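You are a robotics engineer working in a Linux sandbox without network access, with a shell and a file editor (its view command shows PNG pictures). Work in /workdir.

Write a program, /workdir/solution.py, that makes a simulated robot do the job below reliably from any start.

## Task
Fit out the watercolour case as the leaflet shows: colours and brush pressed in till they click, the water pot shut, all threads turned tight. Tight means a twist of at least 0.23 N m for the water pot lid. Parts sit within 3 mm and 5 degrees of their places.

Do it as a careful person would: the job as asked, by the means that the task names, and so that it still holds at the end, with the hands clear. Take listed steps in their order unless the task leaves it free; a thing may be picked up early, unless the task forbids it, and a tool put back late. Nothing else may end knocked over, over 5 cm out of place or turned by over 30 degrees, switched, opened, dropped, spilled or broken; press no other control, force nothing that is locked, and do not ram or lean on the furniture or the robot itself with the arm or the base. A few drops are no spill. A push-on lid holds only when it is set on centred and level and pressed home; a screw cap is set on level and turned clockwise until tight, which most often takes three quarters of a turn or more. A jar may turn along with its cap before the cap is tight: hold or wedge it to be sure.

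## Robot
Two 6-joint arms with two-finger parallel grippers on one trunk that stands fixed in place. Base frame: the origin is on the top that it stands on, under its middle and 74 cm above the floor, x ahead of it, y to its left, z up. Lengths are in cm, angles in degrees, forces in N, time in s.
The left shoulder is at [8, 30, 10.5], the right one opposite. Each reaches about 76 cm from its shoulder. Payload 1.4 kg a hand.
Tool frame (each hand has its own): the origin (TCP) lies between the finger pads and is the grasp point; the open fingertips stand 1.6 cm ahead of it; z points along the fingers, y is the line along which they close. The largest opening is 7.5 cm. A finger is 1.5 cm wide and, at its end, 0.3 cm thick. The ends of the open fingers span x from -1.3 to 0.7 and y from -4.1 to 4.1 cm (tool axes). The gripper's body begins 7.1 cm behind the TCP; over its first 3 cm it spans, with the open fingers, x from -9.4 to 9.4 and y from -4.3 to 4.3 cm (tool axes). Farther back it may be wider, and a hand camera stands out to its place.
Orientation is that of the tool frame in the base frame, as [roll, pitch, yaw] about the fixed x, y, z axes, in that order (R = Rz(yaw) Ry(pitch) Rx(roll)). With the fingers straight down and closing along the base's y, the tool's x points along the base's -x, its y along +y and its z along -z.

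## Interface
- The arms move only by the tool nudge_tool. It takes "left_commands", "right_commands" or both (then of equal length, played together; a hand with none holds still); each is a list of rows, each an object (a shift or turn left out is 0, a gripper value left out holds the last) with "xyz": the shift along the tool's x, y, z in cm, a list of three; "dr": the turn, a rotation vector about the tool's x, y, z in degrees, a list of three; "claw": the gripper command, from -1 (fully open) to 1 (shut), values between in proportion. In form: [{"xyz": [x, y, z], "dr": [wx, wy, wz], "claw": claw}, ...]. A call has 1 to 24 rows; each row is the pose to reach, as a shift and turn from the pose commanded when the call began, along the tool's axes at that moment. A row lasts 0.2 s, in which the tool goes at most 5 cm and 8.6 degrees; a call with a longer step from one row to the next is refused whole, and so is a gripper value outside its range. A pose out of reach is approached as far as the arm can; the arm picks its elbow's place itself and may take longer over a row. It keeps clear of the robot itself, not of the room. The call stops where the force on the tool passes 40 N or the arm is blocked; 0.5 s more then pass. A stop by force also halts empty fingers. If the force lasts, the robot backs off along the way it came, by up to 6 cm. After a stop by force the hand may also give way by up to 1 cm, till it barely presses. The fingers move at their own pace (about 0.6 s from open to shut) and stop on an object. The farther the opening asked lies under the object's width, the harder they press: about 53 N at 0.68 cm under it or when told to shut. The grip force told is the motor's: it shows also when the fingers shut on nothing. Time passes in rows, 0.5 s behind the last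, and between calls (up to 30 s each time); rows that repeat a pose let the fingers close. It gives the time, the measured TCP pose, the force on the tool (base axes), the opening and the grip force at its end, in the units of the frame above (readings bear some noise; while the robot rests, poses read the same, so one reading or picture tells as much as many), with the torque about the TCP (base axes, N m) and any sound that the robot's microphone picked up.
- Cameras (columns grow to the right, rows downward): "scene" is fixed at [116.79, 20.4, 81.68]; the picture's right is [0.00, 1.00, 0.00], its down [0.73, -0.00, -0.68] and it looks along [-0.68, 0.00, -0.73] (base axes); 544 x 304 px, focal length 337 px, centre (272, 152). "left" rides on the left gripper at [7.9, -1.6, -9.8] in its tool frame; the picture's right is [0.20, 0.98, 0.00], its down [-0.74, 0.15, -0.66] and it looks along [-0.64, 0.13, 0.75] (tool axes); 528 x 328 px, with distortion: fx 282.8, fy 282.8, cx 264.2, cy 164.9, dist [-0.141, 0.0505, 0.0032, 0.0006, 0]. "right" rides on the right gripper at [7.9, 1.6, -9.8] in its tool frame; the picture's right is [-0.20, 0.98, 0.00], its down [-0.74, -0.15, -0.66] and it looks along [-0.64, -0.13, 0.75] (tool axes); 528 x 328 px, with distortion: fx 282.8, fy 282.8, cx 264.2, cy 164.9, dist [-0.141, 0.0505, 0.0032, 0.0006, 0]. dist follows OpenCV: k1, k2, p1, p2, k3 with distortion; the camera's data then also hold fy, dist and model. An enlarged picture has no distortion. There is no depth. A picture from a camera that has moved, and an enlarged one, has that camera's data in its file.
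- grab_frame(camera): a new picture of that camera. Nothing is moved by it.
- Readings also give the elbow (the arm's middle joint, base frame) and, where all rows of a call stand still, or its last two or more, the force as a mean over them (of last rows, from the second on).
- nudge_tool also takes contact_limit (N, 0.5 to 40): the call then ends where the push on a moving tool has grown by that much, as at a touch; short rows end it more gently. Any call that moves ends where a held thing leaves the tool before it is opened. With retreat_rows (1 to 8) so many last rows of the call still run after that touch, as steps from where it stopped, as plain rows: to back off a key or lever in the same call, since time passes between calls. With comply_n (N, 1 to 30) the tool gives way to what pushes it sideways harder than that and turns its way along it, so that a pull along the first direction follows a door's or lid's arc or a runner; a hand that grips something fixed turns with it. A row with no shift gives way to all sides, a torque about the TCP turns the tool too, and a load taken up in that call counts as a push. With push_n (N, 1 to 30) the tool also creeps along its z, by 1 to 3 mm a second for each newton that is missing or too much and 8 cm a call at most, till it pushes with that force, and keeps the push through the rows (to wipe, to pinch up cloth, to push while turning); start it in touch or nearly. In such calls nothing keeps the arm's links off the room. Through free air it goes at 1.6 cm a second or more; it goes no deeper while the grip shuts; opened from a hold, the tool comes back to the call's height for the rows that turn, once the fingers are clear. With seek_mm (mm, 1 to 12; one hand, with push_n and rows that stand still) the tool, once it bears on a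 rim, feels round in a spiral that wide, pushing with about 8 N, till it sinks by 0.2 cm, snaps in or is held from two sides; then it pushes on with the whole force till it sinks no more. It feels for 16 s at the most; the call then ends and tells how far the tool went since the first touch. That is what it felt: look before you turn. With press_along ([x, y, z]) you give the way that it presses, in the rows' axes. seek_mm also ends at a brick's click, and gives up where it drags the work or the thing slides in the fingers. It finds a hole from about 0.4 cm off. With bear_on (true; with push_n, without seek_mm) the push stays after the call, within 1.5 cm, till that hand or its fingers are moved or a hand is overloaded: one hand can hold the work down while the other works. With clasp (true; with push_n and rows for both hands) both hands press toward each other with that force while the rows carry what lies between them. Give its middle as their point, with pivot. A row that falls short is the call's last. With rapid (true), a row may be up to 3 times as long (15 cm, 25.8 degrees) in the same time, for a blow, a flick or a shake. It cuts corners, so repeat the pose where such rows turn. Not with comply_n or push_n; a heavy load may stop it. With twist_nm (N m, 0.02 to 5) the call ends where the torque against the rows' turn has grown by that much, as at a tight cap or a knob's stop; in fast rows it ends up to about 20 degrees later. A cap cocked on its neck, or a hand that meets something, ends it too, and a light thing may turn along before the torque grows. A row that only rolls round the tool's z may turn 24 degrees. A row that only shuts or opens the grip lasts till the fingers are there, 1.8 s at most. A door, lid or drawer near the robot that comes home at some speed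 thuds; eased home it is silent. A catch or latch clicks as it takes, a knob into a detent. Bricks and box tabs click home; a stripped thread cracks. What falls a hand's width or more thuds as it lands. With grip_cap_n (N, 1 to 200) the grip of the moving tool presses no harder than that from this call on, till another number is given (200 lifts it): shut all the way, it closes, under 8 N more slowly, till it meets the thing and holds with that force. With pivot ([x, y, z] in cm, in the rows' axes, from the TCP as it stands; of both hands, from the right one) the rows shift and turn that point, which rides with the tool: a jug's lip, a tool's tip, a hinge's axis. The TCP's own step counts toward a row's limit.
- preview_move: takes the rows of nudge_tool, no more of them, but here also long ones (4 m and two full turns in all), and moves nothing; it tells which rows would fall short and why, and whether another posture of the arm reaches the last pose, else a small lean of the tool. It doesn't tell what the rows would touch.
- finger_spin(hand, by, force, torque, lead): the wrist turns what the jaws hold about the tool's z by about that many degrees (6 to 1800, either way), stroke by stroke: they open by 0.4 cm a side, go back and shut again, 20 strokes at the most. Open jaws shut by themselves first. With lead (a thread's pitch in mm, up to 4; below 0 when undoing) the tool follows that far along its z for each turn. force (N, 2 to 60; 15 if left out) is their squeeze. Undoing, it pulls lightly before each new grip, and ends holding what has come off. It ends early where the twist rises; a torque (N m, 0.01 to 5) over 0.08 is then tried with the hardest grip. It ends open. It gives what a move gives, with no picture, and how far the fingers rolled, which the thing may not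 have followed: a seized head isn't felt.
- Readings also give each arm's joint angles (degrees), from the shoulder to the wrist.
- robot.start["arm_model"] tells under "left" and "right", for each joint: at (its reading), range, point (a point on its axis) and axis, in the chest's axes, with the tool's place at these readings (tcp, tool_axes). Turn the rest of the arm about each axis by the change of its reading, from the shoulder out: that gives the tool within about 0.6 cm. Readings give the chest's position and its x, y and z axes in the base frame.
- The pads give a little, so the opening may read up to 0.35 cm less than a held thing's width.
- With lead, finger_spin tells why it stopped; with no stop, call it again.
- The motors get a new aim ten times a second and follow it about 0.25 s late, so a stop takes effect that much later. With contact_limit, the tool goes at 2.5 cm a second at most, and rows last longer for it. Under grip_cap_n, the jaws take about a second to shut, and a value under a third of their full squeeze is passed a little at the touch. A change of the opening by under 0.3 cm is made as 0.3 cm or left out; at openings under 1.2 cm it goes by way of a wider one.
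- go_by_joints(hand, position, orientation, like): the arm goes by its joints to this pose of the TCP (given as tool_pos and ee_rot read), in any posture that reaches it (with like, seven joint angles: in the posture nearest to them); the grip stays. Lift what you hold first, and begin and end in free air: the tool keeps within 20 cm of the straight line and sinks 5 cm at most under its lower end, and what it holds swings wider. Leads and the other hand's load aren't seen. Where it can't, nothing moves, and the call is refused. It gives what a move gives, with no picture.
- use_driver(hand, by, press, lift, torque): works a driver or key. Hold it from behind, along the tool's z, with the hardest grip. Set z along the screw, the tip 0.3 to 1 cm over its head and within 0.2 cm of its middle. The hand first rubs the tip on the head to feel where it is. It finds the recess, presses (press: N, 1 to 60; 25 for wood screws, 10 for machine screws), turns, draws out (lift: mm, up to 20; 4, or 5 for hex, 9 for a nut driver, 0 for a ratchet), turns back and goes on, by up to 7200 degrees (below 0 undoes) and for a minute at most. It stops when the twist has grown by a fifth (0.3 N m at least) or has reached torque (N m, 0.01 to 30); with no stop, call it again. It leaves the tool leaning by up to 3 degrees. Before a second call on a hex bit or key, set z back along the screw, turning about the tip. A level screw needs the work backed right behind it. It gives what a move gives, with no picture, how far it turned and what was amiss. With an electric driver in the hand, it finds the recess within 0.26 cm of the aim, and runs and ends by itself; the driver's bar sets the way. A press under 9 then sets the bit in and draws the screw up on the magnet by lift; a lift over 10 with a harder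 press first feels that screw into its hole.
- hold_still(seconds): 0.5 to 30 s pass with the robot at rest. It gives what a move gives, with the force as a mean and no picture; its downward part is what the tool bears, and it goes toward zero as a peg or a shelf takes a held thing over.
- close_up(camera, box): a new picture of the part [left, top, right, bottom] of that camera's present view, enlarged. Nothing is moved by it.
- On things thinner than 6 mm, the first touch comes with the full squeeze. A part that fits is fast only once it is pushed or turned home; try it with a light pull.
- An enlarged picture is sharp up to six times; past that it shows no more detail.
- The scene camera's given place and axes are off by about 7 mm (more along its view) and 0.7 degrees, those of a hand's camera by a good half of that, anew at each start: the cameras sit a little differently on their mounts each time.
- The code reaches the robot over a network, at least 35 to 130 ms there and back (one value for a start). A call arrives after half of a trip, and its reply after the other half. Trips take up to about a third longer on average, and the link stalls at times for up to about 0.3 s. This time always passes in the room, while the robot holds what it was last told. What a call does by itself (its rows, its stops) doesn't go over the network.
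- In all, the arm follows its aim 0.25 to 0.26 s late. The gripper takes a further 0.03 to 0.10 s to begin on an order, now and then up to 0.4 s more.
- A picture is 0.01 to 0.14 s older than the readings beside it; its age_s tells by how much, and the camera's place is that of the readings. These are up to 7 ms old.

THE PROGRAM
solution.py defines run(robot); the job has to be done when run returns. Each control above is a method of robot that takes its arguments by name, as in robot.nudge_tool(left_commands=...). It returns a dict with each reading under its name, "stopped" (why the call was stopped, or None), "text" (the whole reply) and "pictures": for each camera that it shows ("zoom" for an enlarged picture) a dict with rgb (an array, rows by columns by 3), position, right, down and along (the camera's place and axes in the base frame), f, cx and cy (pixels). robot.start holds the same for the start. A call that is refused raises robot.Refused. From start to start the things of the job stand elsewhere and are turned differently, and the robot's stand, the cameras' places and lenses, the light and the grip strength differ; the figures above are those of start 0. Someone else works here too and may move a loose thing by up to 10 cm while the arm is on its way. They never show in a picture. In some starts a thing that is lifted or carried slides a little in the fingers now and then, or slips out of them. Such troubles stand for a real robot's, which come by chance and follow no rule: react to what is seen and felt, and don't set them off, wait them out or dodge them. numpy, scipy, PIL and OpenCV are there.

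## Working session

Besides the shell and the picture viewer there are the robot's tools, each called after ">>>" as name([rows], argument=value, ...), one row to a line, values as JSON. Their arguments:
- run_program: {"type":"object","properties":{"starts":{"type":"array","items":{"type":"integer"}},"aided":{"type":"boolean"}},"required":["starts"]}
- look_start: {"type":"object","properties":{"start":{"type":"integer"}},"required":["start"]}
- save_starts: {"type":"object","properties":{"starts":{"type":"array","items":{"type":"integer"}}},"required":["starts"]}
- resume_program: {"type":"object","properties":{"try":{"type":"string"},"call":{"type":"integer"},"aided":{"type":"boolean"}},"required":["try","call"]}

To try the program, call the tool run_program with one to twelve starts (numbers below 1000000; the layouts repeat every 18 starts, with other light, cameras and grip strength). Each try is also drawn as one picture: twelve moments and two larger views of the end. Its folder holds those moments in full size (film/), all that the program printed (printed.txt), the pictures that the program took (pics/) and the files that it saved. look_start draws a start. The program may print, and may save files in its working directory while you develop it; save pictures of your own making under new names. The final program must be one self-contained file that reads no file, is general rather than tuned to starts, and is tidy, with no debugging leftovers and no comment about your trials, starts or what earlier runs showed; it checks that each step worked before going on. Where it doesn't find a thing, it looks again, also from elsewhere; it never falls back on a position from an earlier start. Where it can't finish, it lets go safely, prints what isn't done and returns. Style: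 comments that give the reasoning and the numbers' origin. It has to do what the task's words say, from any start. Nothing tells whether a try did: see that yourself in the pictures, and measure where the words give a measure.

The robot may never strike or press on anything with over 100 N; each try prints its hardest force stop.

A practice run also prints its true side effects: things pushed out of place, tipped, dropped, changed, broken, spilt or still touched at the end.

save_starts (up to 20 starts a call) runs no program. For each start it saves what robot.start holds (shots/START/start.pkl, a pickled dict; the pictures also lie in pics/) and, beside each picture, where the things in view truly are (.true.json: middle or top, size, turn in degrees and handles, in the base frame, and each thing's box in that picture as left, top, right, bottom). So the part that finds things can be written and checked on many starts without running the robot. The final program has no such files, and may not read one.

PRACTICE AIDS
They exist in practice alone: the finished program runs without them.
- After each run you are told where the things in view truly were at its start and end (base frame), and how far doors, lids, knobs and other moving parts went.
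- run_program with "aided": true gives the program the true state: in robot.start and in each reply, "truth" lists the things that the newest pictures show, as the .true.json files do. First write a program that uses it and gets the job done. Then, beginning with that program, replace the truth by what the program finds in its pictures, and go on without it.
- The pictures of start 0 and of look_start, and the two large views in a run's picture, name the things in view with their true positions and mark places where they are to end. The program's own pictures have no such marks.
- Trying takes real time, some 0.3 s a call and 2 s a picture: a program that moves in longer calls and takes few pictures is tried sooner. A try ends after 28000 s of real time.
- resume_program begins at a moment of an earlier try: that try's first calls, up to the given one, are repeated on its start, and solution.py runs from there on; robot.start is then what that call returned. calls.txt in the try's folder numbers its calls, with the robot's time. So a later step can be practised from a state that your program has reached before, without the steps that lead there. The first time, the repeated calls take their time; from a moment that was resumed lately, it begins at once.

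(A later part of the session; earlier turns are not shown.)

```bash
cd /workdir && cat src/h_job.py
```

```text
# ======================================================================================
# Taking things and setting them down
# ======================================================================================

def grasp(azimuth, tilt, height):
    """Tool poses in a thing's frame: the pads on its middle, the fingertips this high over its foot."""
    T = tool(np.zeros(3), azimuth, tilt)
    lowest = (carry(T, FINGER[:, :3])[..., 2] - FINGER[:, 3]).min(-1)
    T[..., :3, 3] = -carry(T, [0, 0, 0.95])
    T[..., 2, 3] = height - lowest
    return T


def grasps_of(name):
    """The ways to grip a thing: tool poses in its frame, and its width between the fingers."""
    tilts = np.arange(-25, 56, 5)
    if name in COLOURS:
        # A block goes 0.5 cm into its well, and the fingertips have to stay clear of the board.
        azimuth, tilt = grid([0, 90, 180, 270], tilts)
        return grasp(azimuth, tilt, 0.9), np.where(azimuth % 180, BLOCK[0], BLOCK[1])
    if name == "brush":
        azimuth, tilt = grid([0, 180], tilts)
        return grasp(azimuth, tilt, 0.12), 0 * tilt + 2 * BRUSH_RADIUS
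    azimuth, tilt = grid(np.arange(0, 360, 15), tilts)
    if name == "pot":
        return grasp(azimuth, tilt, 2.0), 0 * tilt + 2 * POT_RADIUS
    return grasp(azimuth, tilt, HEIGHTS[name] - LID_HEIGHT + 0.3), 0 * tilt + 2 * LID_RADIUS


def touches(point, azimuth, tilt, roll):
    """Tool poses in which the shut fingertips rest on a point."""
    T = tool(np.zeros(3), azimuth, tilt, roll)
    tips = carry(T, [[x, y, 1.45] for x in (-0.35, 0.55) for y in (-0.25, 0.25)])
    T[..., :3, 3] = point - np.concatenate([tips[..., :2].mean(-2), tips[..., 2:].min(-2)], -1)
    return T


def tilt_of(T):
    return lean_of(T @ pose(FINGERS_DOWN))


class Handler(World):
    OPEN, RELEASE = 1.6, 0.7  # how much wider than a thing the fingers are to take it, and to let go
    RISE = 4.0  # the height over a grasp from which the camera sees the thing out of the fingers' shade

    def __init__(self, robot):
        super().__init__(robot)
        self.width, self.refused = 0.0, []  # what the fingers read on the thing; tool poses that didn't work
        self.leaflet_moved = False

    def costs(self, poses, opening, without):
        """How awkward it is to bring the tool down to these poses; infinite where it can't be done."""
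        Q = inverse(self.hand.base, np.array([poses, shifted(poses, self.RISE * UP)]))
        room = self.hand.room(Q).min(0)
        fine, coarse = np.full((2, len(poses)), -1.0)
        space = self.space(opening, without, loaded=False)
        fine[room > 2], coarse[room > 2] = np.minimum(*(space.gaps(q[room > 2]) for q in Q))
        cost = (np.maximum(1 - room / 20, 0) ** 2 * 3 + np.maximum(1 - coarse / 3, 0) ** 2 * 4
                + np.maximum(1 - fine / 0.7, 0) * 2 + (tilt_of(poses) / 35) ** 2
                + np.maximum(Q[0, :, 2] / 20 - 6, 0) ** 2)  # an elbow folded past 120 degrees brings the hand near the body
        refused = np.zeros(len(poses), bool)
        for T in self.refused:
            refused |= (norm(poses[:, :3, 3] - T[:3, 3], axis=1) < 1) & (norm(poses[:, :3, :3] - T[:3, :3], axis=(1, 2)) < 0.3)
        return np.where((fine > 0.1) & (coarse > 0.5) & ~refused, cost, np.inf)

    def plan(self, name, goals, steepest=90):
        """The best grasp with which a thing can be taken and also set down at one of the goals."""
        G, widths = grasps_of(name)
        cost = np.full(len(G), np.inf)
        for width in set(widths):
            ways = np.flatnonzero((widths == width) & (tilt_of(G) <= steepest))
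            pick = self.costs(self.things[name] @ G[ways], width + self.OPEN, [name])
            # A round thing can be set down turned any way, so the two best azimuths of each tilt will do.
            order = np.argsort(pick)[:np.isfinite(pick).sum()]
            rank = np.tril(np.isclose(*np.meshgrid(G[ways[order], 2, 0], G[ways[order], 2, 0]))).sum(1)
            ways, pick = ways[order[rank <= 2]], pick[order[rank <= 2]]
            if len(ways):
                place = self.costs((goals @ G[ways, None]).reshape(-1, 4, 4), width + self.RELEASE, [name])
                cost[ways] = pick + 1.5 * place.reshape(len(ways), -1).min(1)
        return (G[cost.argmin()], widths[cost.argmin()]) if cost.min() < np.inf else None

    def best_goal(self, goals, steepest=90):
        """The goal that the thing in the hand is set down at most easily, if any."""
        poses = goals @ inv(self.in_hand)
        cost = self.costs(poses, self.hand.opening + self.RELEASE, [self.held]) + np.where(tilt_of(poses) > steepest + 4, np.inf, 0)
        cost += 0.02 * norm(poses[:, :3, 3] - self.hand.pose[:3, 3], axis=1)
        return cost.argmin() if cost.min() < np.inf else None

    def free_spots(self, name, radius=4.5):
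        """Poses on the bare table, with that much room, where the hand can reach straight down."""
        waist = WAIST[self.hand.side] * [1, 1, 0]
        out, angle = grid(np.arange(22, 41, 3), np.arange(-110, 111, 6))
        spots = waist + out[:, None] * heading(angle)
        spots = spots[self.over_table(spots) > 2.5]
        reach = 9.5 if name == "brush" else 0
        obstacles = self.space(without=[name]).obstacles + [MAST] + sum(COLUMNS.values(), [])
        room = np.min([distance(spots + 0.5 * UP, o) for o in obstacles], axis=0) - reach
        ease = np.minimum(room, radius + 2) - 0.1 * np.abs(norm(spots - waist, axis=1) - 31)
        chosen = []
        for k in np.argsort(-ease):
            if room[k] > min(radius, room.max() - 1) and all(norm(spots[k] - p) > 5 for p in chosen):
                chosen.append(spots[k])
        return np.array([level(x, y, 0, yaw) for x, y, _ in chosen[:8] for yaw in range(0, 360, 30)])

    def hover(self, T):
        """Go to the place above a pose; tells whether the robot will let the tool down from there."""
        self.travel(inverse(self.hand.base, shifted(T, self.RISE * UP)))
        if self.hand.reaches(np.array([shifted(T, self.RISE * UP), T])):
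            return True
        self.refused.append(T)
        return False

    def refind(self, name):
        """Find a thing precisely, in a new picture; tells whether it is where it was thought to be."""
        before = self.things[name]
        self.look()
        if name not in self.seen:
            view, spread = self.view, (1, 1, 0.1, 0.3, 0.3, 6)
            fit = (fit_block(view, before, spread, 10) if name in COLOURS else fit_brush(view, before, spread, 10)
                   if name == "brush" else fit_round(view, before, name, spread, 10))
            self.things[name] = before
            if fit.share < 0.6 or name in COLOURS and COLOURS[paint_of(view, fit.T).argmin()] != name:
                self.search(name)
                return False
            self.things[name] = level(*fit.T[:2, 3], before[2, 3], yaw_of(fit.T))
        # Of the poses that look alike, keep the one that the grasp was planned for.
        after = self.things[name]
        turn = yaw_of(after) - yaw_of(before)
        turn = wrap(turn, 180) if name in COLOURS else wrap(turn) if name == "brush" else 0
        self.things[name] = level(*after[:3, 3], yaw_of(before) + turn)
        return norm(after[:3, 3] - before[:3, 3]) < 1.2 and abs(turn) < 8

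    def approach(self, name, G):
        """Find a thing precisely and hover over the tool pose G of its frame; tells whether all is as planned."""
        top = carry(self.things[name], UP * HEIGHTS[name])
        sight = carry(self.things[name] @ G, CAMERA_IN_TOOL[self.hand.side]) + self.RISE * UP - top
        if sight[2] > 0.5 * norm(sight):
            return self.hover(self.things[name] @ G) and self.refind(name)
        # From a hand that leans far the camera only grazes the table, so look from higher up first.
        return self.face(top) and self.refind(name) and self.hover(self.things[name] @ G)

    def pick(self, name, G, width):
        hand = self.hand
        hand.grip = 1 - (width + self.OPEN) / 3.75
        if not self.approach(name, G):
            return
        T = self.things[name] @ G
        if self.costs(T[None], width + self.OPEN, [name])[0] == np.inf:
            return
        if hand.settle(shifted(T, min(HEIGHTS[name], 3.0) * UP), 0.2) > 0.6 or hand.settle(T, 0.18) > 0.6:
            self.refused.append(T)
            raise Trouble(f"the fingers don't get round the {name}")
        hand.set_opening(0)
        if not -0.45 < hand.opening - width < 0.25:
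            hand.set_opening(width + self.OPEN)
            if name == "brush":  # one picture hardly tells whether it lies on its rest or on the table
                self.brush_height = self.things[name][2, 3] = REST_HEIGHT - self.brush_height
            raise Trouble(f"the grip missed the {name}")
        # The closing fingers have squared it and drawn it to their middle.
        off = untwist(inv(G) @ inv(self.things.pop(name)) @ hand.pose)
        self.held, self.in_hand, self.width = name, inv(G @ twist(off * [1, 0, 1, 0, 1, 0])), hand.opening
        if name == "brush":
            self.brush_height = 0.0
        self.rise()

    def rise(self, by=RISE):
        self.hand.move(shifted(self.hand.pose, by * UP))

    def let_go(self):
        name, hand = self.held, self.hand
        self.things[name], self.held = hand.pose @ self.in_hand, None
        hand.set_opening(hand.opening + 0.15 + self.RELEASE)
        self.rise()

    def still_held(self):
        """Whether the fingers still read the thing's width; if not, note where it was lost."""
        if self.held and self.hand.opening < self.width - 0.6:
            self.lost_at[self.held], self.held = self.hand.pose[:3, 3] * [1, 1, 0], None
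        return self.held is not None

    def see_load(self, view):
        """Things slide in the fingers at times."""
        name = self.held
        if not self.still_held():
            raise Trouble(f"the {name} has slipped out")
        if name == "brush":
            # The end of its red handle, the last five points of the outline, shows how far it has slid.
            fit = fit_brush(view, self.hand.pose @ self.in_hand, (0.7, 0.05, 0.1, 0, 3, 0.7), 30)
            if fit.share > 0.3 and fit.agree[-5:].sum() >= 2:
                self.in_hand = inv(self.hand.pose) @ fit.T
        else:
            in_hand, strength = find_in_hand(view, self.hand.pose, name, self.in_hand)
            if strength > 0.35:
                self.in_hand = in_hand

    def set_down(self, spots):
        """Set the thing in the hand on the table, at one of these poses."""
        name, hand = self.held, self.hand
        for _ in range(4):
            k = self.best_goal(shifted(spots, 0.4 * UP))  # the fingers may have gripped it quite low
            if k is not None and self.hover(spots[k] @ inv(self.in_hand)):
                self.look()
                self.see_load(self.view)
                if self.best_goal(shifted(spots[k:k + 1], 0.4 * UP)) is not None:
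                    hand.settle(shifted(spots[k] @ inv(self.in_hand), 0.8 * UP), 0.3)
                    hand.follow(hand.line(shifted(spots[k] @ inv(self.in_hand), -0.15 * UP)), 0.15)
                    self.let_go()
                    self.things[name] = upright(self.things[name])
                    return
        raise Trouble(f"no place to set the {name} down")

    def plan_drag(self, name):
        """How to draw a thing that can't be gripped to a better place: a tool pose in which the back
        of the shut fingers lies over its far edge, and the shift. None if there is no way."""
        waist, at = WAIST[self.hand.side], self.things[name][:3, 3]
        obstacles = self.space(without=[name]).obstacles + [MAST] + sum(COLUMNS.values(), [])
        aslant, tilt, roll = grid(np.arange(-30, 31, 7.5), [0, 10, 20, 30, 36, 42, *range(48, 69, 3)], [-90, 90])
        slope = np.tan(np.radians(79 - tilt))  # of their back: the fingers thicken by 11 degrees
        # The less the fingertips reach past that edge, the shorter the stroke. On a block's top they
        # slip about as easily as it slides, and it tips over if they get near its front edge.
        for past, lengths in ((1.5, [4, 8, 12]), (1.0, [4, 8, 12]), (0.5, [3]), (-0.5, [1.5]), (-1.1, [1.0])):
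            sink = np.clip(past * slope, 0, HEIGHTS[name] - 0.6)
            # Its way has to be bare, and to end nearer to where the arm works best, 35 cm out.
            length, angle = grid(lengths, bearing(at - waist) + np.arange(0, 360, 10))
            shifts = -length[:, None] * heading(angle)
            ways = at + 0.5 * UP + shifts[:, None] * np.linspace(0.25, 1, 8)[:, None]
            room = np.min([distance(ways, o) for o in obstacles], axis=0)
            gain = abs(norm((at - waist)[:2]) - 35) - np.abs(norm((at + shifts - waist)[:, :2], axis=1) - 35)
            gain += 2 * (np.minimum(room[:, -1], 4) - min(4, *(distance(at + 0.5 * UP, o) for o in obstacles)))
            fair = (room.min(1) > 2.4) & (self.over_table(at + shifts) > -1) & (gain > 0.3 * length)
            for k in np.flatnonzero(fair)[np.argsort(-gain[fair])]:
                # The point that will meet the edge lies in line with the thing's middle.
                edge = LID_RADIUS if name in ROUND else np.abs(heading(angle[k] - yaw_of(self.things[name]))) @ BLOCK / 2
                meets = at + HEIGHTS[name] * UP + np.outer(edge + past - sink / slope, heading(angle[k]))
                tips = meets + sink[:, None] * (heading(angle[k] + aslant) / slope[:, None] - UP)
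                T = touches(tips, angle[k] + aslant, tilt, roll)
                cost = self.costs(T, 0, [name]) + (aslant / 15) ** 2
                for part in (0.25, 0.5, 0.75, 1):
                    cost[cost < np.inf] += self.costs(shifted(T[cost < np.inf], part * shifts[k]), 0, [name]) / 2
                if cost.min() < np.inf:
                    return T[cost.argmin()], shifts[k]
        return None

    def drag(self, name, T, shift):
        hand, at = self.hand, self.things[name][:3, 3]
        hand.grip = 1
        if self.approach(name, inv(self.things[name]) @ T):
            T = shifted(T, self.things[name][:3, 3] - at)
            hand.settle(shifted(T, 1.6 * UP), 0.25)
            # Where the fingertips can't get far below the edge, they have to bear on it.
            press = np.interp(carry(T, [0, 0, 1.45])[2], [0.9, 1.7], [0, 3])
            hand.follow(hand.line(T), 0.15, press)
            hand.follow(inverse(hand.base, between(T, shifted(T, shift), np.linspace(0.05, 1, 20))), 0.25, press)
            self.things[name] = shifted(self.things[name], shift)
            self.rise()

    def within_reach(self, name, without=()):
        """Whether a thing could be gripped or drawn if those others were not there."""
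        things, self.things = self.things, {n: T for n, T in self.things.items() if n not in without}
        try:
            return bool(self.plan(name, self.free_spots(name)) or name != "brush" and self.plan_drag(name))
        finally:
            self.things = things

    def ease_leaflet_back(self):
        """Slide the leaflet's near end back, by the foot of its board. It turns about a point some
        8 cm past its middle, so 7 cm there turn it by 15 degrees and shift its middle by 2 cm."""
        hand, leaflet = self.hand, self.things["leaflet"]
        end = np.sign(carry(inv(leaflet), WAIST[hand.side])[0])
        inset, aslant, tilt, roll = grid([2, 4, 6], np.arange(-90, 91, 15), [0, 10, 20, 30], [-90, 0, 90, 180])
        starts = np.c_[end * (LEAFLET[0] / 2 - inset), 0 * inset - 2.6, 0 * inset + 1]
        T, shift = leaflet @ touches(starts, 90 + aslant, tilt, roll), 10 * leaflet[:3, 1]
        cost = self.costs(T, 0, []) + self.costs(shifted(T, shift), 0, ["leaflet"]) + 0.3 * inset
        hand.grip = 1
        if cost.min() == np.inf or not self.hover(T[cost.argmin()]):
            raise Trouble("the leaflet is in the way")
        hand.settle(T[cost.argmin()], 0.3)
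        self.leaflet_moved = True
        self.things["leaflet"] = leaflet @ level(-8 * end, 0, 0, 15 * end) @ level(8 * end, 0)
        hand.move(shifted(T[cost.argmin()], shift), 0.2)
        hand.move(shifted(hand.pose, self.RISE * UP - 0.4 * shift))
        self.see_leaflet()

    def make_room(self, name):
        """Clear away one thing that keeps the hand from this one; tells whether there was any."""
        at = self.things[name][:3, 3]
        near = {n: norm(T[:3, 3] - at) for n, T in self.things.items() if n in LOOSE and n not in {name, *self.seated}}
        near = sorted((n for n in near if near[n] < 20), key=near.get)
        if not self.within_reach(name, near):
            if self.leaflet_moved or not self.within_reach(name, near + ["leaflet"]):
                return False
            self.ease_leaflet_back()
            return True
        movable = [n for n in near if n != "brush" and self.within_reach(n)]
        if not movable:
            return False
        other = next((n for n in movable if self.within_reach(name, [n])), movable[0])

        def spots():
            spots = self.free_spots(other)
            return spots[norm(spots[:, :3, 3] - at, axis=1) > min(15, norm(spots[:, :3, 3] - at, axis=1).max() - 1)]

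        self.fetch(other, spots)
        self.set_down(spots())
        return True

    def fetch(self, name, goals, steepest=90):
        """Get a thing into the hand such that it can be set at one of the poses that goals() gives,
        by way of the table if need be; gives that goal's number."""
        regrips = 0
        for _ in range(14):
            if self.held:
                k = self.best_goal(goals(), steepest) if self.held == name else None
                if k is not None:
                    return k
                if (regrips := regrips + 1) > 3:
                    break
                self.set_down(self.free_spots(self.held))
            if name not in self.things:
                self.search(name)
            plan = self.plan(name, goals(), steepest) or self.plan(name, self.free_spots(name))
            if plan:
                self.pick(name, *plan)
            elif name != "brush" and (plan := self.plan_drag(name)):
                self.drag(name, *plan)
            elif (not self.face(self.things[name][:3, 3]) or self.refind(name)) and not self.make_room(name):
                break
        raise Trouble(f"the {name} can't be taken")
```

```bash
cd /workdir && cat src/i_job.py
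```

```text
# ======================================================================================
# The job
# ======================================================================================

CLOCKWISE = np.arange(0, -360, -10)  # azimuths of the tool as it turns the lid
LID_GRASP = grasp(0.0, 0.0, 0.3)
# The second hand holds the pot low and a little from below, with its fingertips 1.2 cm past the
# axis. That keeps it over 1 cm from the first, however that is turned.
POT_GRASP = tool(1.2 * UP, 0, 102) @ pose(p=(0, 0, -0.4))
STAND_OFF = pose(p=(0, 0, -10))  # where the second hand waits, from its hold on the pot
TIGHT = 0.36  # N m: the 0.23 that is asked, and three times the scatter of the reading


class Job(Handler):
    def __init__(self, robot):
        super().__init__(robot)
        self.other_ready, self.twist = False, 0.0

    # ---------------------------------------------------------------- into the case

    def clicked(self):
        return any("snap" in sound or "click" in sound for sound in self.robot.heard)

    def press(self, forces):
        """Press down ever harder, till the click."""
        for force in forces:
            if self.clicked() or self.hand.bear([-force * UP] * 2):
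                break
        self.hand.relax()

    def lay_in(self, name, seats, depth):
        """Fetch a part and lower it into one of its seats (poses in the case's frame), which begin
        that much higher. It ends with the part there, still held."""
        hand, (G, widths) = self.hand, grasps_of(name)
        # A hand that leans little sees and presses best.
        possible = self.costs((self.things["case"] @ seats[:2, None] @ G).reshape(-1, 4, 4), widths.min() + self.RELEASE, [name]) < np.inf
        if not possible.any():
            raise Trouble(f"the place of the {name} is out of reach")
        steepest = max(np.resize(tilt_of(G), len(possible))[possible].min() + 11, 31)
        seat = seats[self.fetch(name, lambda: self.things["case"] @ seats, steepest)]

        def target(rise):
            return shifted(self.things["case"] @ seat @ inv(self.in_hand), rise * UP)

        for _ in range(4):
            aimed = target(0)
            if not self.hover(aimed):
                raise Trouble(f"the hand can't bring the {name} to its place")
            self.look()
            self.see_load(self.view)
            if not self.see_case(self.view):
                self.look_at_case()
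                aimed = target(0)
                self.hover(aimed)
            if norm(target(0)[:3, 3] - aimed[:3, 3]) < 1:
                break
        if self.costs(target(0)[None], hand.opening + self.RELEASE, [name])[0] == np.inf:
            raise Trouble(f"the hand has no room at the place of the {name}")
        hand.settle(target(depth + 1.6), 0.2)
        for _ in range(3):
            hand.settle(target(depth + 0.4), 0.07)
            view = hand.look()
            self.see_load(view)
            self.see_case(view)
            if norm((target(0) - hand.pose)[:2, 3]) < 0.1:
                break
        self.robot.heard.clear()
        hand.follow(hand.line(target(0)), 0.2)
        # A light push to each side in turn lets it slide off the lead-in; a firmer one, off the rim.
        # Nothing guides the brush lengthwise, so that is only pushed across.
        for push, count in ((1.5, 4), (3.0, 8)):
            if not self.clicked():
                angles = [90, 270] if name == "brush" else [0, 180, 90, 270, 45, 225, 135, 315][:count]
                sides = push * heading(yaw_of(self.things["case"]) + np.repeat(angles, 2))
                hand.bear(np.r_[sides, [[0, 0, 0]]] - 3 * UP)
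            if self.clicked() or hand.pose[2, 3] - target(0)[2, 3] < 0.55 * depth:
                return seat
        raise Trouble(f"the {name} doesn't go into its place")

    def press_on_top(self, name, point):
        """Press a part that lies in its place with the shut fingertips."""
        hand = self.hand
        T = touches(point, *grid(np.arange(0, 360, 15), np.arange(0, 41, 5), [0]))
        cost = self.costs(T, 0, [name])
        hand.grip = 1
        if cost.min() == np.inf or not self.hover(T[cost.argmin()]):
            raise Trouble(f"the fingertips don't reach the {name}")
        hand.settle(shifted(T[cost.argmin()], 0.6 * UP), 0.15)
        hand.follow(hand.line(shifted(T[cost.argmin()], -0.2 * UP)), 0.15)
        self.press((5, 14, 19, 24, 30))
        self.rise()

    def click_in(self, name):
        """Press a colour into its well, or the brush into its clips."""
        if name == "brush":
            seat = self.lay_in(name, level(*BRUSH_SEAT)[None], CLIP_TOP - BRUSH_SEAT[2])
        else:
            seat = self.lay_in(name, level(*WELLS[name], np.array([0, 180])), BOARD[2] - WELLS[name][2])
        self.press((8, 13, 18, 23))
        self.let_go()
        self.things[name] = self.things["case"] @ seat
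        if not self.clicked():
            self.press_on_top(name, carry(self.things[name], UP * HEIGHTS[name]))
        if not self.clicked():
            raise Trouble(f"the {name} doesn't click")
        self.seated.add(name)

    def seat_pot(self):
        name = "shut pot"
        if self.held:  # it hangs askew after the twisting; the table squares it
            self.set_down(self.free_spots(name))
        seat = self.lay_in(name, level(*RING, np.arange(0, 360, 30)), RING_TOP - RING[2])
        self.hand.bear([-5 * UP] * 2)
        self.hand.relax()
        self.let_go()
        self.things[name] = self.things["case"] @ seat
        self.seated.add(name)

    # ---------------------------------------------------------------- the lid

    def ready_other_hand(self):
        """Calibrate the other arm too. Both arms see the case, which ties their maps together."""
        self.tuck()
        with self.other_hand() as hand:
            hand.frame = np.eye(4)
            try:
                case = self.calibrate()[2]
            finally:
                self.tuck()
        self.look_at_case()
        frame = upright(self.things["case"]) @ inv(case)
        span = norm(carry(frame, WAIST[hand.side]) - WAIST[self.hand.side])
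        if abs(span - norm(WAIST["left"] - WAIST["right"])) > 1.5 or abs(yaw_of(frame)) > 14:
            raise Trouble("the arms disagree on where the case is")
        hand.frame, self.other_ready = frame, True

    def turns_at(self, pot, without):
        """The longest run of azimuths through which the hand can turn the lid of a pot at this pose."""
        possible = self.costs(pot @ level(0, 0, LID_SHUT, CLOCKWISE) @ LID_GRASP, 2 * LID_RADIUS + self.OPEN, without) < np.inf
        lengths = np.cumprod([np.roll(possible, -k) for k in range(len(possible))], axis=0).sum(0)
        return CLOCKWISE[lengths.argmax()] + CLOCKWISE[:lengths.max()]

    def regrip_lid(self, lids):
        """Open the fingers, turn back through these poses of the lid, and grip it at the first."""
        hand = self.hand
        hand.set_opening(2 * LID_RADIUS + self.OPEN)
        hand.follow(inverse(hand.base, lids[::-1] @ LID_GRASP))
        hand.settle(lids[0] @ LID_GRASP, 0.12)
        hand.set_opening(0)
        if abs(hand.opening - self.width) > 0.3:
            raise Trouble("the grip missed the lid")

    def screw_lid(self):
        """Set the lid on the pot and run it down its thread. It ends with the shut pot in the hand."""
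        hand = self.hand
        if "pot" not in self.things:
            self.search("pot")

        def turns(pot):
            return self.turns_at(level(*pot[:2, 3]), ["pot", "lid"])

        if len(turns(self.things["pot"])) < 14:
            spots = self.free_spots("pot").reshape(-1, 12, 4, 4)
            room = np.array([len(turns(spot[0])) for spot in spots])
            spots = spots[room >= min(room.max(), 16)].reshape(-1, 4, 4)
            self.fetch("pot", lambda: spots)
            self.set_down(spots)

        def lid_at(height, azimuth):
            return level(*self.things["pot"][:2, 3], height, azimuth)

        self.fetch("lid", lambda: lid_at(LID_SET, CLOCKWISE[::3]), 1)
        self.in_hand = self.in_hand @ level(0, 0, 0, yaw_of(inv(self.in_hand) @ pose(FINGERS_DOWN)))
        for _ in range(3):
            azimuths = turns(self.things["pot"])[1:-1]
            if len(azimuths) < 7:
                raise Trouble("no room to turn the lid")
            self.travel(inverse(hand.base, lid_at(11.5, azimuths[0]) @ inv(self.in_hand)))  # lower down, the lid hides the pot
            if self.refind("pot"):
                break
        else:
            raise Trouble("the pot doesn't stay in its place")
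        self.see_load(self.view)
        hand.settle(lid_at(LID_SET + 1.8, azimuths[0]) @ inv(self.in_hand), 0.2)
        self.see_load(hand.look())
        hand.settle(lid_at(LID_SET + 0.6, azimuths[0]) @ inv(self.in_hand), 0.08)
        hand.follow(hand.line(lid_at(LID_SET - 0.1, azimuths[0]) @ inv(self.in_hand)), 0.15)
        # The thread takes a turn and a half. Pressed down with 16 N, the pot stands still for that
        # and then slips round on the table, at about 0.12 N m.
        turned = 0
        while turned < 640:
            if turned:
                self.regrip_lid(level(*(hand.pose @ self.in_hand)[:2, 3], max(LID_SET - PITCH * turned / 360, LID_SHUT), azimuths))
                self.in_hand = inv(LID_GRASP)
            hand.bear([-6 * UP])
            way = level(*(hand.pose @ self.in_hand)[:3, 3], azimuths[1:]) @ inv(self.in_hand)
            if hand.follow(inverse(hand.base, way), press=16):
                raise Trouble("turning the lid was stopped: " + hand.reply["stopped"])
            hand.relax()
            turned += azimuths[0] - azimuths[-1]
        # If the thread has taken, the pot comes along.
        del self.things["pot"]
        self.rise(8)
        self.look()
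        if "pot" in self.seen:
            raise Trouble("the lid's thread has not taken")
        self.held, self.round, self.in_hand = "shut pot", ["shut pot"], self.in_hand @ level(0, 0, -LID_SHUT)

    def meeting(self):
        """A pose of the pot in the air where the other hand can hold it, and the azimuths through
        which this one can turn its lid. So high up, the wrist needs the pot to lean a little."""
        x, y, z, turn, lean = grid(np.arange(24, 47, 4), np.arange(-28, 29, 4), [9, 12, 15], [-20, 0, 20], [10, 20, 30])
        feet = np.c_[x, y, z]
        out, across = (bearing(feet - WAIST[hand.side]) for hand in (self.hand, self.other))
        pots = pose(rot(2, out) @ rot(1, -lean) @ rot(2, across + turn - out), feet)
        with self.other_hand():
            cost = self.costs(pots @ POT_GRASP, 7.5, ["other arm"]) + self.costs(pots @ POT_GRASP @ STAND_OFF, 7.5, [])
        cost += self.costs(pots @ level(0, 0, LID_SHUT, out - across - turn) @ LID_GRASP, 2 * LID_RADIUS + self.OPEN, ["other arm"])
        cost += (lean / 20) ** 2 + 0.03 * norm(feet - self.hand.pose[:3, 3], axis=1)
        cost[self.over_table(feet) < 2] = np.inf
        for k in np.argsort(cost)[:40]:
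            azimuths = self.turns_at(pots[k], ["other arm"])
            if cost[k] < np.inf and len(azimuths) >= 14:
                return pots[k], azimuths[len(azimuths) // 2 - 6:][:12]
        raise Trouble("no room for both hands at the pot")

    def tighten(self):
        """The table can't hold the pot against the twist that is asked, so the other hand does."""
        hand, name = self.hand, "shut pot"
        if not self.held:
            self.fetch(name, lambda: self.free_spots(name), 1)
            self.in_hand = self.in_hand @ level(0, 0, 0, yaw_of(inv(self.in_hand) @ pose(FINGERS_DOWN)))
        pot, azimuths = self.meeting()

        def twist_read():
            return hand.reply[hand.side + "_moment"] @ pot[:3, 2]

        with self.other_hand() as other:
            other.grip = -1
            self.travel(inverse(other.base, pot @ POT_GRASP @ STAND_OFF))
        try:
            self.travel(inverse(hand.base, pot @ level(0, 0, 0, azimuths[0]) @ inv(self.in_hand)))
            self.see_load(hand.look())
            # A turn in free air shows how much of the twist that is read is the wrist's own friction.
            hand.move(pot @ level(0, 0, 0, azimuths[1]) @ inv(self.in_hand))
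            friction = twist_read()
            pot[:3, 3] = (hand.pose @ self.in_hand)[:3, 3]
            other.settle(pot @ POT_GRASP @ pose(p=(0, 0, -4)), 0.3)
            other.settle(pot @ POT_GRASP, 0.25)
            other.set_opening(0)
            DEBUG(self, ('gripped', friction))
            if not -0.45 < other.opening - 2 * POT_RADIUS < 0.25:
                raise Trouble("the other hand missed the pot")
            for stroke in range(8):
                if stroke:
                    self.regrip_lid(hand.pose @ self.in_hand @ level(0, 0, LID_SHUT, azimuths[1:] - azimuths[-1]))
                    self.in_hand = inv(level(0, 0, LID_SHUT) @ LID_GRASP)
                start = hand.pose @ self.in_hand
                # The twist grows by about 0.07 N m in each of these steps.
                for angle in np.arange(5, azimuths[1] - azimuths[-1] + 1, 5):
                    if hand.follow(inverse(hand.base, start @ level(0, 0, 0, -angle) @ inv(self.in_hand))):
                        raise Trouble("tightening was stopped: " + hand.reply["stopped"])
                    self.twist = twist_read() - friction
                    DEBUG(self, (angle, self.twist))
                    if self.twist >= TIGHT:
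                        break
                hand.relax()
                if self.twist >= TIGHT:
                    return
            raise Trouble("the lid doesn't get tight")
        finally:
            with self.other_hand():
                other.set_opening(7.5)
                if norm(other.pose[:3, 3] - pot[:3, 3]) < 8:
                    other.move(other.pose @ STAND_OFF)
                self.tuck()

    # ---------------------------------------------------------------- the whole

    def recover(self):
        """Get the hand clear after a step has failed."""
        self.robot.hold_still(seconds=0.5)
        self.hand.aim = None
        self.still_held()
        if self.hand.pose[2, 3] < 8:
            self.rise()

    def attempt(self, step, *arguments):
        """Do a step, and again if it fails; tells whether it worked."""
        for _ in range(4):
            try:
                step(*arguments)
                return True
            except Trouble as trouble:
                print(f"{step.__name__}: {trouble}")
                with contextlib.suppress(Trouble):
                    self.recover()
        return False

    def clear_off(self):
        if self.held:
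            self.set_down(self.free_spots(self.held))
        self.tuck()


def run(robot):
    job = Job(robot)
    if not job.attempt(job.survey):
        print("Not done: the case was not found, so nothing is fitted.")
        return
    for name in ORDER + ["brush"]:
        job.attempt(job.click_in, name)
    if job.attempt(job.ready_other_hand) and job.attempt(job.screw_lid) and job.attempt(job.tighten):
        job.attempt(job.seat_pot)
    job.attempt(job.clear_off)
    undone = [name for name in ORDER + ["brush", "shut pot"] if name not in job.seated]
    print("Not in place: " + ", ".join(undone) if undone else "All parts are in place.")


def DEBUG(*a): pass
```

```bash
cd /workdir && cat src/g_world.py src/c3_held.py
```

```text
# ======================================================================================
# Knowing where things are
# ======================================================================================

TUCKED = np.array([0, -20, 108, 80, 0, 0])  # a posture with the hand 18 cm out from the waist and as high


class World:
    """The robot's hands, and the poses of the things by their names."""

    def __init__(self, robot):
        self.robot = Link(robot)
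        self.hands = {side: Hand(self.robot, side) for side in MIRROR}
        self.hand, self.other = self.hands.values()
        self.things, self.doubts, self.lost_at = {}, {}, {}
        self.brush_height = REST_HEIGHT  # till it has been taken off its rest
        self.round = ["lid", "pot"]  # till they make up the shut pot
        self.seated = set()  # what is in its place in the case
        self.held, self.in_hand = None, None  # the name of what the hand holds, and its pose in the tool frame
        self.view, self.seen = None, set()  # the hand's last picture, and the parts in it
        self.scene_error, self.table = np.eye(4), None

    # ---------------------------------------------------------------- moving about

    @contextlib.contextmanager
    def other_hand(self):
        """Work with the other hand for a while."""
        self.hand, self.other, held, self.held = self.other, self.hand, self.held, None
        try:
            yield self.hand
        finally:
            self.hand, self.other, self.held = self.other, self.hand, held

    def space(self, opening=None, without=(), loaded=True):
        obstacles = [s for name, T in self.things.items() if name not in without for s in solids_of(name, T)]
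        load = None
        if self.held and loaded:
            load = balls_of(self.held)
            load[:, :3] = carry(self.in_hand, load[:, :3])
        return Space(self.hand, self.hand.opening if opening is None else opening, obstacles,
                     None if "other arm" in without else self.other, load)

    def travel(self, q, margin=2.0):
        """Go to a posture by a clear way."""
        if leeway(q) < 0:
            raise Trouble("a place is out of the arm's reach")
        if self.hand.follow(self.space().route(self.hand.q, q, margin)):
            raise Trouble("the arm was stopped: " + self.hand.reply["stopped"])
        self.hand.learn()

    def tuck(self):
        """Fold the arm up, and turn it off the case if it is near."""
        hand = self.hand
        Q = TUCKED + np.outer(np.arange(-110, 111, 10), np.eye(6)[0])
        beside = self.things["case"][:3, 3] + [0, -10 * np.sign(WAIST[hand.side][1]), 0]
        away = norm((forward(hand.base, Q)[:, :3, 3] - beside)[:, :2], axis=1)
        cost = 0.1 * np.abs(Q[:, 0] - hand.q[0]) + 10 * np.maximum(4 - self.space().gap(Q), 0) - np.minimum(away, 32)
        self.travel(Q[cost.argmin()], 3.0)

    def lookouts(self, point, distances, margin):
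        """Clear postures that have the point in the camera's view, and how slantwise (degrees)."""
        hand = self.hand
        a, t, d = grid(np.arange(-100, 101, 25), [-20, 0, 15, 30, 45], distances)
        turn, tilt, roll, distance = np.c_[[a, t, 0 * a, d], grid([-15, 0, 15], [30, 45, 60], [-90, -60, 60, 90], distances)]
        T = tool(np.zeros(3), bearing(point - WAIST[hand.side]) + turn, tilt, roll)
        # This line of sight passes over the fingertips and lies in the picture's upper half.
        sight = np.array([-0.39, -0.1 * MIRROR[hand.side], 0.92])
        T[:, :3, 3] = point - (T[:, :3, :3] @ (CAMERA_IN_TOOL[hand.side] + distance[:, None] * sight)[..., None])[..., 0]
        Q, slant = inverse(hand.base, T), np.degrees(np.arccos(-(T[:, :3, :3] @ sight)[:, 2]))
        good = (hand.room(Q) > 6) & (self.space().gap(Q) > margin)
        return Q[good], slant[good]

    def face(self, point, distances=(20, 26, 32), avoid=()):
        """Go to a handy posture, unlike those to avoid, that has a point in view; tells whether there is one."""
        for margin, reach in ((2.5, distances), (1.0, (*distances, 38, 46))):
            Q, slant = self.lookouts(point, reach, margin)
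            if len(Q):
                eyes = carry(forward(self.hand.base, Q), CAMERA_IN_TOOL[self.hand.side])
                cost = np.abs(slant - 20) + 0.1 * norm(Q - self.hand.q, axis=1) + norm(eyes - point, axis=1)
                for q in avoid:
                    cost += np.maximum(60 - norm(Q - q, axis=1), 0)
                self.travel(Q[cost.argmin()])
                return True
        return False

    # ---------------------------------------------------------------- looking

    def hidden_from(self, view):
        """A test whether a point is out of the view's sight, or in a place where no loose part
        can be: the leaflet and the case's wells carry pictures of the parts."""
        screen, board = (solids_of(name, self.things[name])[0] for name in ("leaflet", "case"))

        def hidden(point):
            sight = np.linspace(point, view.eye, int(min(norm(view.eye - point), 200)) + 2)
            return (distance(sight, screen).min() < -1 or distance(point * [1, 1, 0], board) < 0.3
                    or norm(point - WAIST[self.hand.side]) > 90)
        return hidden

    def note(self, views):
        """Note the loose parts that the views show; gives their names."""
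        found, seen = [], set()
        for view in views:
            hidden = self.hidden_from(view)
            for name, T, misfit in (find_blocks(view, hidden) + find_round(view, hidden, self.round, self.things)
                                    + find_brush(view, hidden, self.brush_height)):
                # Mistakes come with few pixels to the cm, from afar or aslant: 1 at 20 cm, 3 at 45.
                sight = view.eye - T[:3, 3]
                found.append((misfit + 10 * norm(sight) / sight[2] / view.scale(T[:3, 3]), name, T))
        for doubt, name, T in sorted(found, key=lambda f: f[0]):
            # A sighting replaces what was known of that part and of that spot, unless it is much the poorer.
            old = [n for n in LOOSE if n in self.things and (n == name or norm(self.things[n][:2, 3] - T[:2, 3]) < 2.1)]
            if name != self.held and not {name, *old} & (seen | self.seated) and all(doubt < self.doubts.get(n, 9) + 0.7 for n in old):
                for other in old:
                    del self.things[other]
                self.things[name], self.doubts[name] = T, doubt
                seen.add(name)
        if "brush" in seen and self.brush_height:
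            self.things["rest"] = upright(self.things["brush"])
        return seen

    def look(self):
        """Take a picture with the hand, and note the parts in it."""
        self.view = self.hand.look()
        self.seen = self.note([self.view])

    def search(self, name):
        """Look for a part: where it was last, with the fixed camera, then all round with the hand."""
        if name in self.things:
            self.lost_at[name] = self.things.pop(name)[:3, 3] * [1, 1, 0]
        near = self.lost_at.get(name, self.things["case"][:3, 3])
        if name in self.lost_at and self.face(near + UP, (28, 32)):
            self.look()
        if name not in self.things:
            self.note(self.scene_tiles(self.scene_view()))
        # The parts lie within 50 cm of the case, in front of the leaflet.
        spots = around(self.things["case"], 48, 8)[:, :3, 3] + UP
        away = norm(spots - WAIST[self.hand.side], axis=1)
        spots = spots[(away > 12) & (away < 78) & (spots[:, 0] > 3) & (norm(spots - self.things["case"][:3, 3], axis=1) < 50)
                      & (carry(inv(self.things["leaflet"]), spots)[:, 1] < 6)
                      & (self.over_table(spots) > -14)]
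        while name not in self.things and len(spots):
            k = norm(spots - near, axis=1).argmin()
            spot, spots = spots[k], np.delete(spots, k, 0)
            if self.face(spot, (28, 34)):
                self.look()
                open_view = self.view.pixels(spots)[:, 1] < 0.55 * self.view.size[1]  # the fingers hide the lower part
                spots = spots[~(self.view.shows(spots, 45) & open_view & (norm(spots - self.view.eye, axis=1) < 42))]
        if name not in self.things:
            raise Trouble(f"the {name} is nowhere to be seen")

    def move_case(self, T):
        for name in self.things.keys() & self.seated:
            self.things[name] = T @ inv(self.things["case"]) @ self.things[name]
        self.things["case"] = T

    def see_case(self, view):
        """Note the case's pose from a close view; tells whether that worked."""
        wells, sizes = well_colours(self.seated)
        case, score = find_case(view, self.things["case"], 1.2, 2.5, self.seated)
        anywhere, best = find_case(view, self.things["case"], 12, 30, self.seated)
        moved = best > max(score + 1, 3)
        case = anywhere if moved else self.things["case"]
        shown = view.shows(carry(case, wells), 8)
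        if shown.sum() < 2:
            return False
        fit = fit_patches(view, case, wells[shown], sizes[shown], (0.5, 0.5, 0.12, 0.3, 0.3, 2), 9 if moved else 7)
        if fit.agree.sum() < 30:
            return False
        self.move_case(fit.T)
        return True

    def look_at_case(self):
        """Find the case from above, and with the fixed camera if it is no longer there."""
        tried = []
        for _ in range(3):
            self.move_case(upright(self.things["case"]))
            if self.face(carry(self.things["case"], WELLS["pink"]), (24, 30), tried) and self.see_case(self.hand.look()):
                return
            tried.append(self.hand.q)
            case, score = find_case(self.scene_view(), self.things["case"], 20, 45, self.seated)
            if score > 2.4:
                self.move_case(case)
        raise Trouble("the case is not found")

    def see_leaflet(self):
        """Find the leaflet anew, with the hand's camera and the fixed one."""
        views = []
        if self.face(carry(self.things["leaflet"], [0, 4, 8]), (32, 40)):
            views.append(self.hand.look())
        leaflet, match = find_leaflet(views + [self.scene_view()], around(self.things["leaflet"], 6, 1, 15, 3))
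        if match > 0.4:
            self.things["leaflet"] = leaflet

    def scene_view(self, box=None):
        """The fixed camera's picture, or an enlarged part of it, with the arms marked."""
        view = View(self.robot.close_up(camera="scene", box=[int(v) for v in box])["pictures"]["zoom"] if box is not None
                    else self.robot.grab_frame(camera="scene")["pictures"]["scene"])
        view.T = self.scene_error @ view.T
        for hand in self.hands.values():
            view.block(*arm_balls(hand.base, hand.q, hand_balls(hand.side, hand.opening)))
        return view

    def scene_tiles(self, scene):
        """Enlarged pictures, at 8 pixels per cm, of what the arm can reach; they overlap."""
        size = scene.size * min(scene.scale(self.things["case"][:3, 3]) / 8, 0.6)
        counts = np.ceil((scene.size - 0.2 * size) / (0.8 * size)).astype(int)
        tiles = []
        for corner in itertools.product(*(np.linspace(0, s, n) for s, n in zip(scene.size - size, counts))):
            spots = scene.on_plane(corner + size * np.array(grid([0.2, 0.5, 0.8], [0.2, 0.5, 0.8])).T, 0)
            if ((norm(spots - WAIST[self.hand.side], axis=1) < 75) & (spots[:, 0] > 8)).any():
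                tiles.append(self.scene_view([*corner, *(corner + size)]))
        return tiles

    # ---------------------------------------------------------------- the start

    def calibrate(self):
        """Look at the case from postures that differ as much as they can, and fit the arm's errors
        such that all pictures agree on a case that lies on the table. Gives the pictures, and the
        case's first and last pose in this arm's map."""
        hand, last = self.hand, self.things["case"]
        for distances, steepest in (((20, 24, 28), 48), ((22, 28, 36, 44), 62)):
            Q, slant = self.lookouts(carry(last, np.mean(list(WELLS.values()), axis=0)), distances, 3.5)
            Q, weight = Q[slant < steepest], np.array([2, 2, 2, 1, 1, 0.5])
            if len(Q) >= 20:
                break
        if len(Q) < 7:
            raise Trouble("no room to look at the case")
        chosen = [Q[norm(Q - np.median(Q, axis=0), axis=1).argmin()]]
        while len(chosen) < min(len(Q), 12):
            chosen.append(Q[norm((Q[:, None] - np.array(chosen)) * weight, axis=2).min(1).argmax()])
        sights, views, spare, chosen, split = [], [], chosen[7:], chosen[:7], 0
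        while len(sights) < 7 + 2 * (split > 0) and chosen + spare and (sights or len(chosen) > 4):
            pool = chosen or spare
            self.travel(pool.pop(norm(np.array(pool) - hand.q, axis=1).argmin() if sights else 0), 3.0)
            self.robot.hold_still(seconds=0.5)  # till the errors are known, the moves can't be paced by them
            view = hand.look()
            case, score = find_case(view, last, 14, 30, self.seated)
            fit = fit_patches(view, case, *well_colours(self.seated), (1.5, 1.5, 1.5, 5, 5, 5), 9)
            if score > 3.5 and fit.share > 0.5:
                sights.append((hand.read, hand.sense, inv(view.T) @ fit.T))
                views.append(view)
                # Someone may move the case meanwhile: try that between any two of the pictures.
                _, split, hand.errors, first, last = min(
                    (hand.fit(sights, split) for split in range(len(sights))), key=lambda f: f[0])
        if len(sights) < 5:
            raise Trouble("the hand's camera does not find the case")
        for view, (read, sense, _) in zip(views, sights):
            view.T = hand.camera(hand.errors, read, sense)
        return views, first, last

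    def survey(self):
        """Find the things with the fixed camera, then with the arm that is nearer to the case."""
        self.scene_error = np.eye(4)
        scene = self.scene_view()
        # The camera's mount is off; the foot plates show by what angle.
        right, down = np.degrees(find_foot_plates(scene) / scene.f)
        self.scene_error = scene.T @ twist([0, 0, 0, down, -right, 0]) @ inv(scene.T)
        scene.T = self.scene_error @ scene.T
        case = find_case(scene, level(35, 0), 50, 180)[0]
        self.hand, self.other = sorted(self.hands.values(), key=lambda h: norm(case[:3, 3] - WAIST[h.side]))
        # The leaflet stands about 24 cm behind the case; only if it isn't there, search the whole table.
        leaflet, match = find_leaflet([scene], around(case @ level(5, 24), 16, 2, 30, 6))
        if match < 0.4:
            leaflet = find_leaflet([scene], around(level(35, 0), 54, 3, 180, 12))[0]
        self.things = {"case": case, "leaflet": leaflet}
        self.note(self.scene_tiles(scene))
        with self.other_hand():
            self.tuck()
        views, first, self.things["case"] = self.calibrate()
        # The fixed camera is off by more than the hand's, unless the case was moved in between.
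        if norm(first[:3, 3] - case[:3, 3]) < 2.5:
            shift = pose(p=first[:3, 3] - case[:3, 3])
            self.things.update({name: shift @ T for name, T in self.things.items() if name != "case"})
            self.scene_error, scene.T = shift @ self.scene_error, shift @ scene.T
        # The arms have moved, so the fixed camera now sees other parts of the leaflet.
        self.things["leaflet"] = find_leaflet([scene, self.scene_view()], around(self.things["leaflet"], 10, 2, 18, 6))[0]
        self.note(views)
        self.outline_table()
        for name in COLOURS + ["brush"] + self.round:
            if name not in self.things:
                with contextlib.suppress(Trouble):
                    self.search(name)
        self.outline_table()

    def over_table(self, points):
        """How far points lie inside the known part of the table."""
        return np.array([cv2.pointPolygonTest(self.table, plain(p[:2]), True) for p in points])

    def outline_table(self):
        """The table's edges are not known, but between the things that stand on it there is table."""
        corners = np.array(grid([-0.5, 0.5], [-0.5, 0.5], [0])).T
        self.table = cv2.convexHull(np.concatenate(
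            [[T[:3, 3] for T in self.things.values()], carry(self.things["case"], corners * BOARD)]
            + [at + corners * [*FOOT_PLATE, 0] for at in WAIST.values()])[:, :2].astype(np.float32))


def edges_of(name, eye):
    """The edges of a held thing that an eye (in its frame) can see, each as six points."""
    t = np.linspace(-1, 1, 6)[:, None]
    if name in COLOURS:
        # Front is the upright face toward the eye, which stays bright between the fingers. The
        # block's edges are rounded, so its outline lies a little inside its box.
        k = np.abs(eye[:2]).argmax()
        front, side = np.eye(3)[k] * np.sign(eye[k]), np.eye(3)[1 - k]
        depth, width, top = BLOCK[k] / 2, BLOCK[1 - k] / 2, UP * BLOCK[2]
        across, rim = t * side * (width - 0.4), (BLOCK[0] - PAINT[0]) / 2
        return np.array([top + front * (depth - rim) + across, top - front * (depth - 0.05) + across,
                         front * (depth - 0.05) + 0.05 * UP + across]
                        + [top + s * side * (width - rim) + front * (depth - 0.8 + 0.5 * t) for s in (1, -1)]
                        + [top / 2 * (1 + 0.6 * t) + s * side * (width - 0.02) + front * (depth - 0.02) for s in (1, -1)])

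    # Round things: the near half of each lower rim, and the far part of the upper one.
    def arcs(radius, height, angles):
        return [radius * heading(bearing(eye) + angle + 14 * t[:, 0]) + UP * height for angle in angles]

    if name == "pot":
        return np.array(arcs(MOUTH_RADIUS, POT_HEIGHT, (0, 30, -30, 60, -60, 165, -165)) + arcs(POT_RADIUS, 0.1, (0, 30, -30)))
    rims = arcs(LID_RADIUS, HEIGHTS[name] - LID_HEIGHT, (0, 30, -30, 58, -58)) + arcs(LID_RADIUS, HEIGHTS[name], (165, -165))
    return np.array(rims + arcs(POT_RADIUS, 0.1, (0, 30, -30) if name == "shut pot" else ()))


def find_in_hand(view, tool_pose, name, in_hand):
    """Where a thing sits between the fingers, which let it slide and tip only in their own plane,
    and how strong its edges are there (over 0.4 when it is seen)."""
    # Steps of colour count relative to the brightness around, so that shade doesn't matter.
    light = cv2.GaussianBlur(view.rgb.mean(2), (0, 0), 4)[..., None] + 25
    slopes = np.concatenate(np.gradient(cv2.GaussianBlur(view.rgb, (0, 0), 0.6), axis=(1, 0)), axis=2) / light
    pads = pose(p=(0, 0, 0.95))
    points = carry(inv(pads) @ in_hand, edges_of(name, carry(inv(tool_pose @ in_hand), view.eye)).reshape(-1, 3))
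    best = np.zeros(4)
    for steps, counts in (((0.1, 0.1, 0.1, 6), (10, 1, 8, 4)), ((0.04, 0.04, 0.05, 2), (3, 2, 3, 2)), ((0.02, 0.02, 0.02, 1), (2, 1, 2, 1))):
        slides = best + np.array(grid(*(step * np.arange(-n, n + 1) for step, n in zip(steps, counts)))).T
        moves = pads @ pose(rot(1, slides[:, 3]), slides[:, :3])
        at = view.pixels(carry(tool_pose @ moves, points)).reshape(len(moves), -1, 6, 2)
        along = np.gradient(at, axis=2)
        along /= norm(along, axis=-1, keepdims=True) + 1e-9
        seen = np.nan_to_num(view.sample(at, slopes))
        across = seen[..., :3] * along[..., 1:] - seen[..., 3:] * along[..., :1]
        strength = np.sqrt(norm(across.mean(2), axis=-1)).mean(1)
        # It most likely sits where it was gripped; a slide has to show clearly.
        k = (strength - 0.02 * np.minimum(np.abs(slides) / [0.3, 0.2, 0.15, 2], 2).sum(1)).argmax()
        best = slides[k]
    return moves[k] @ inv(pads) @ in_hand, strength[k]
```

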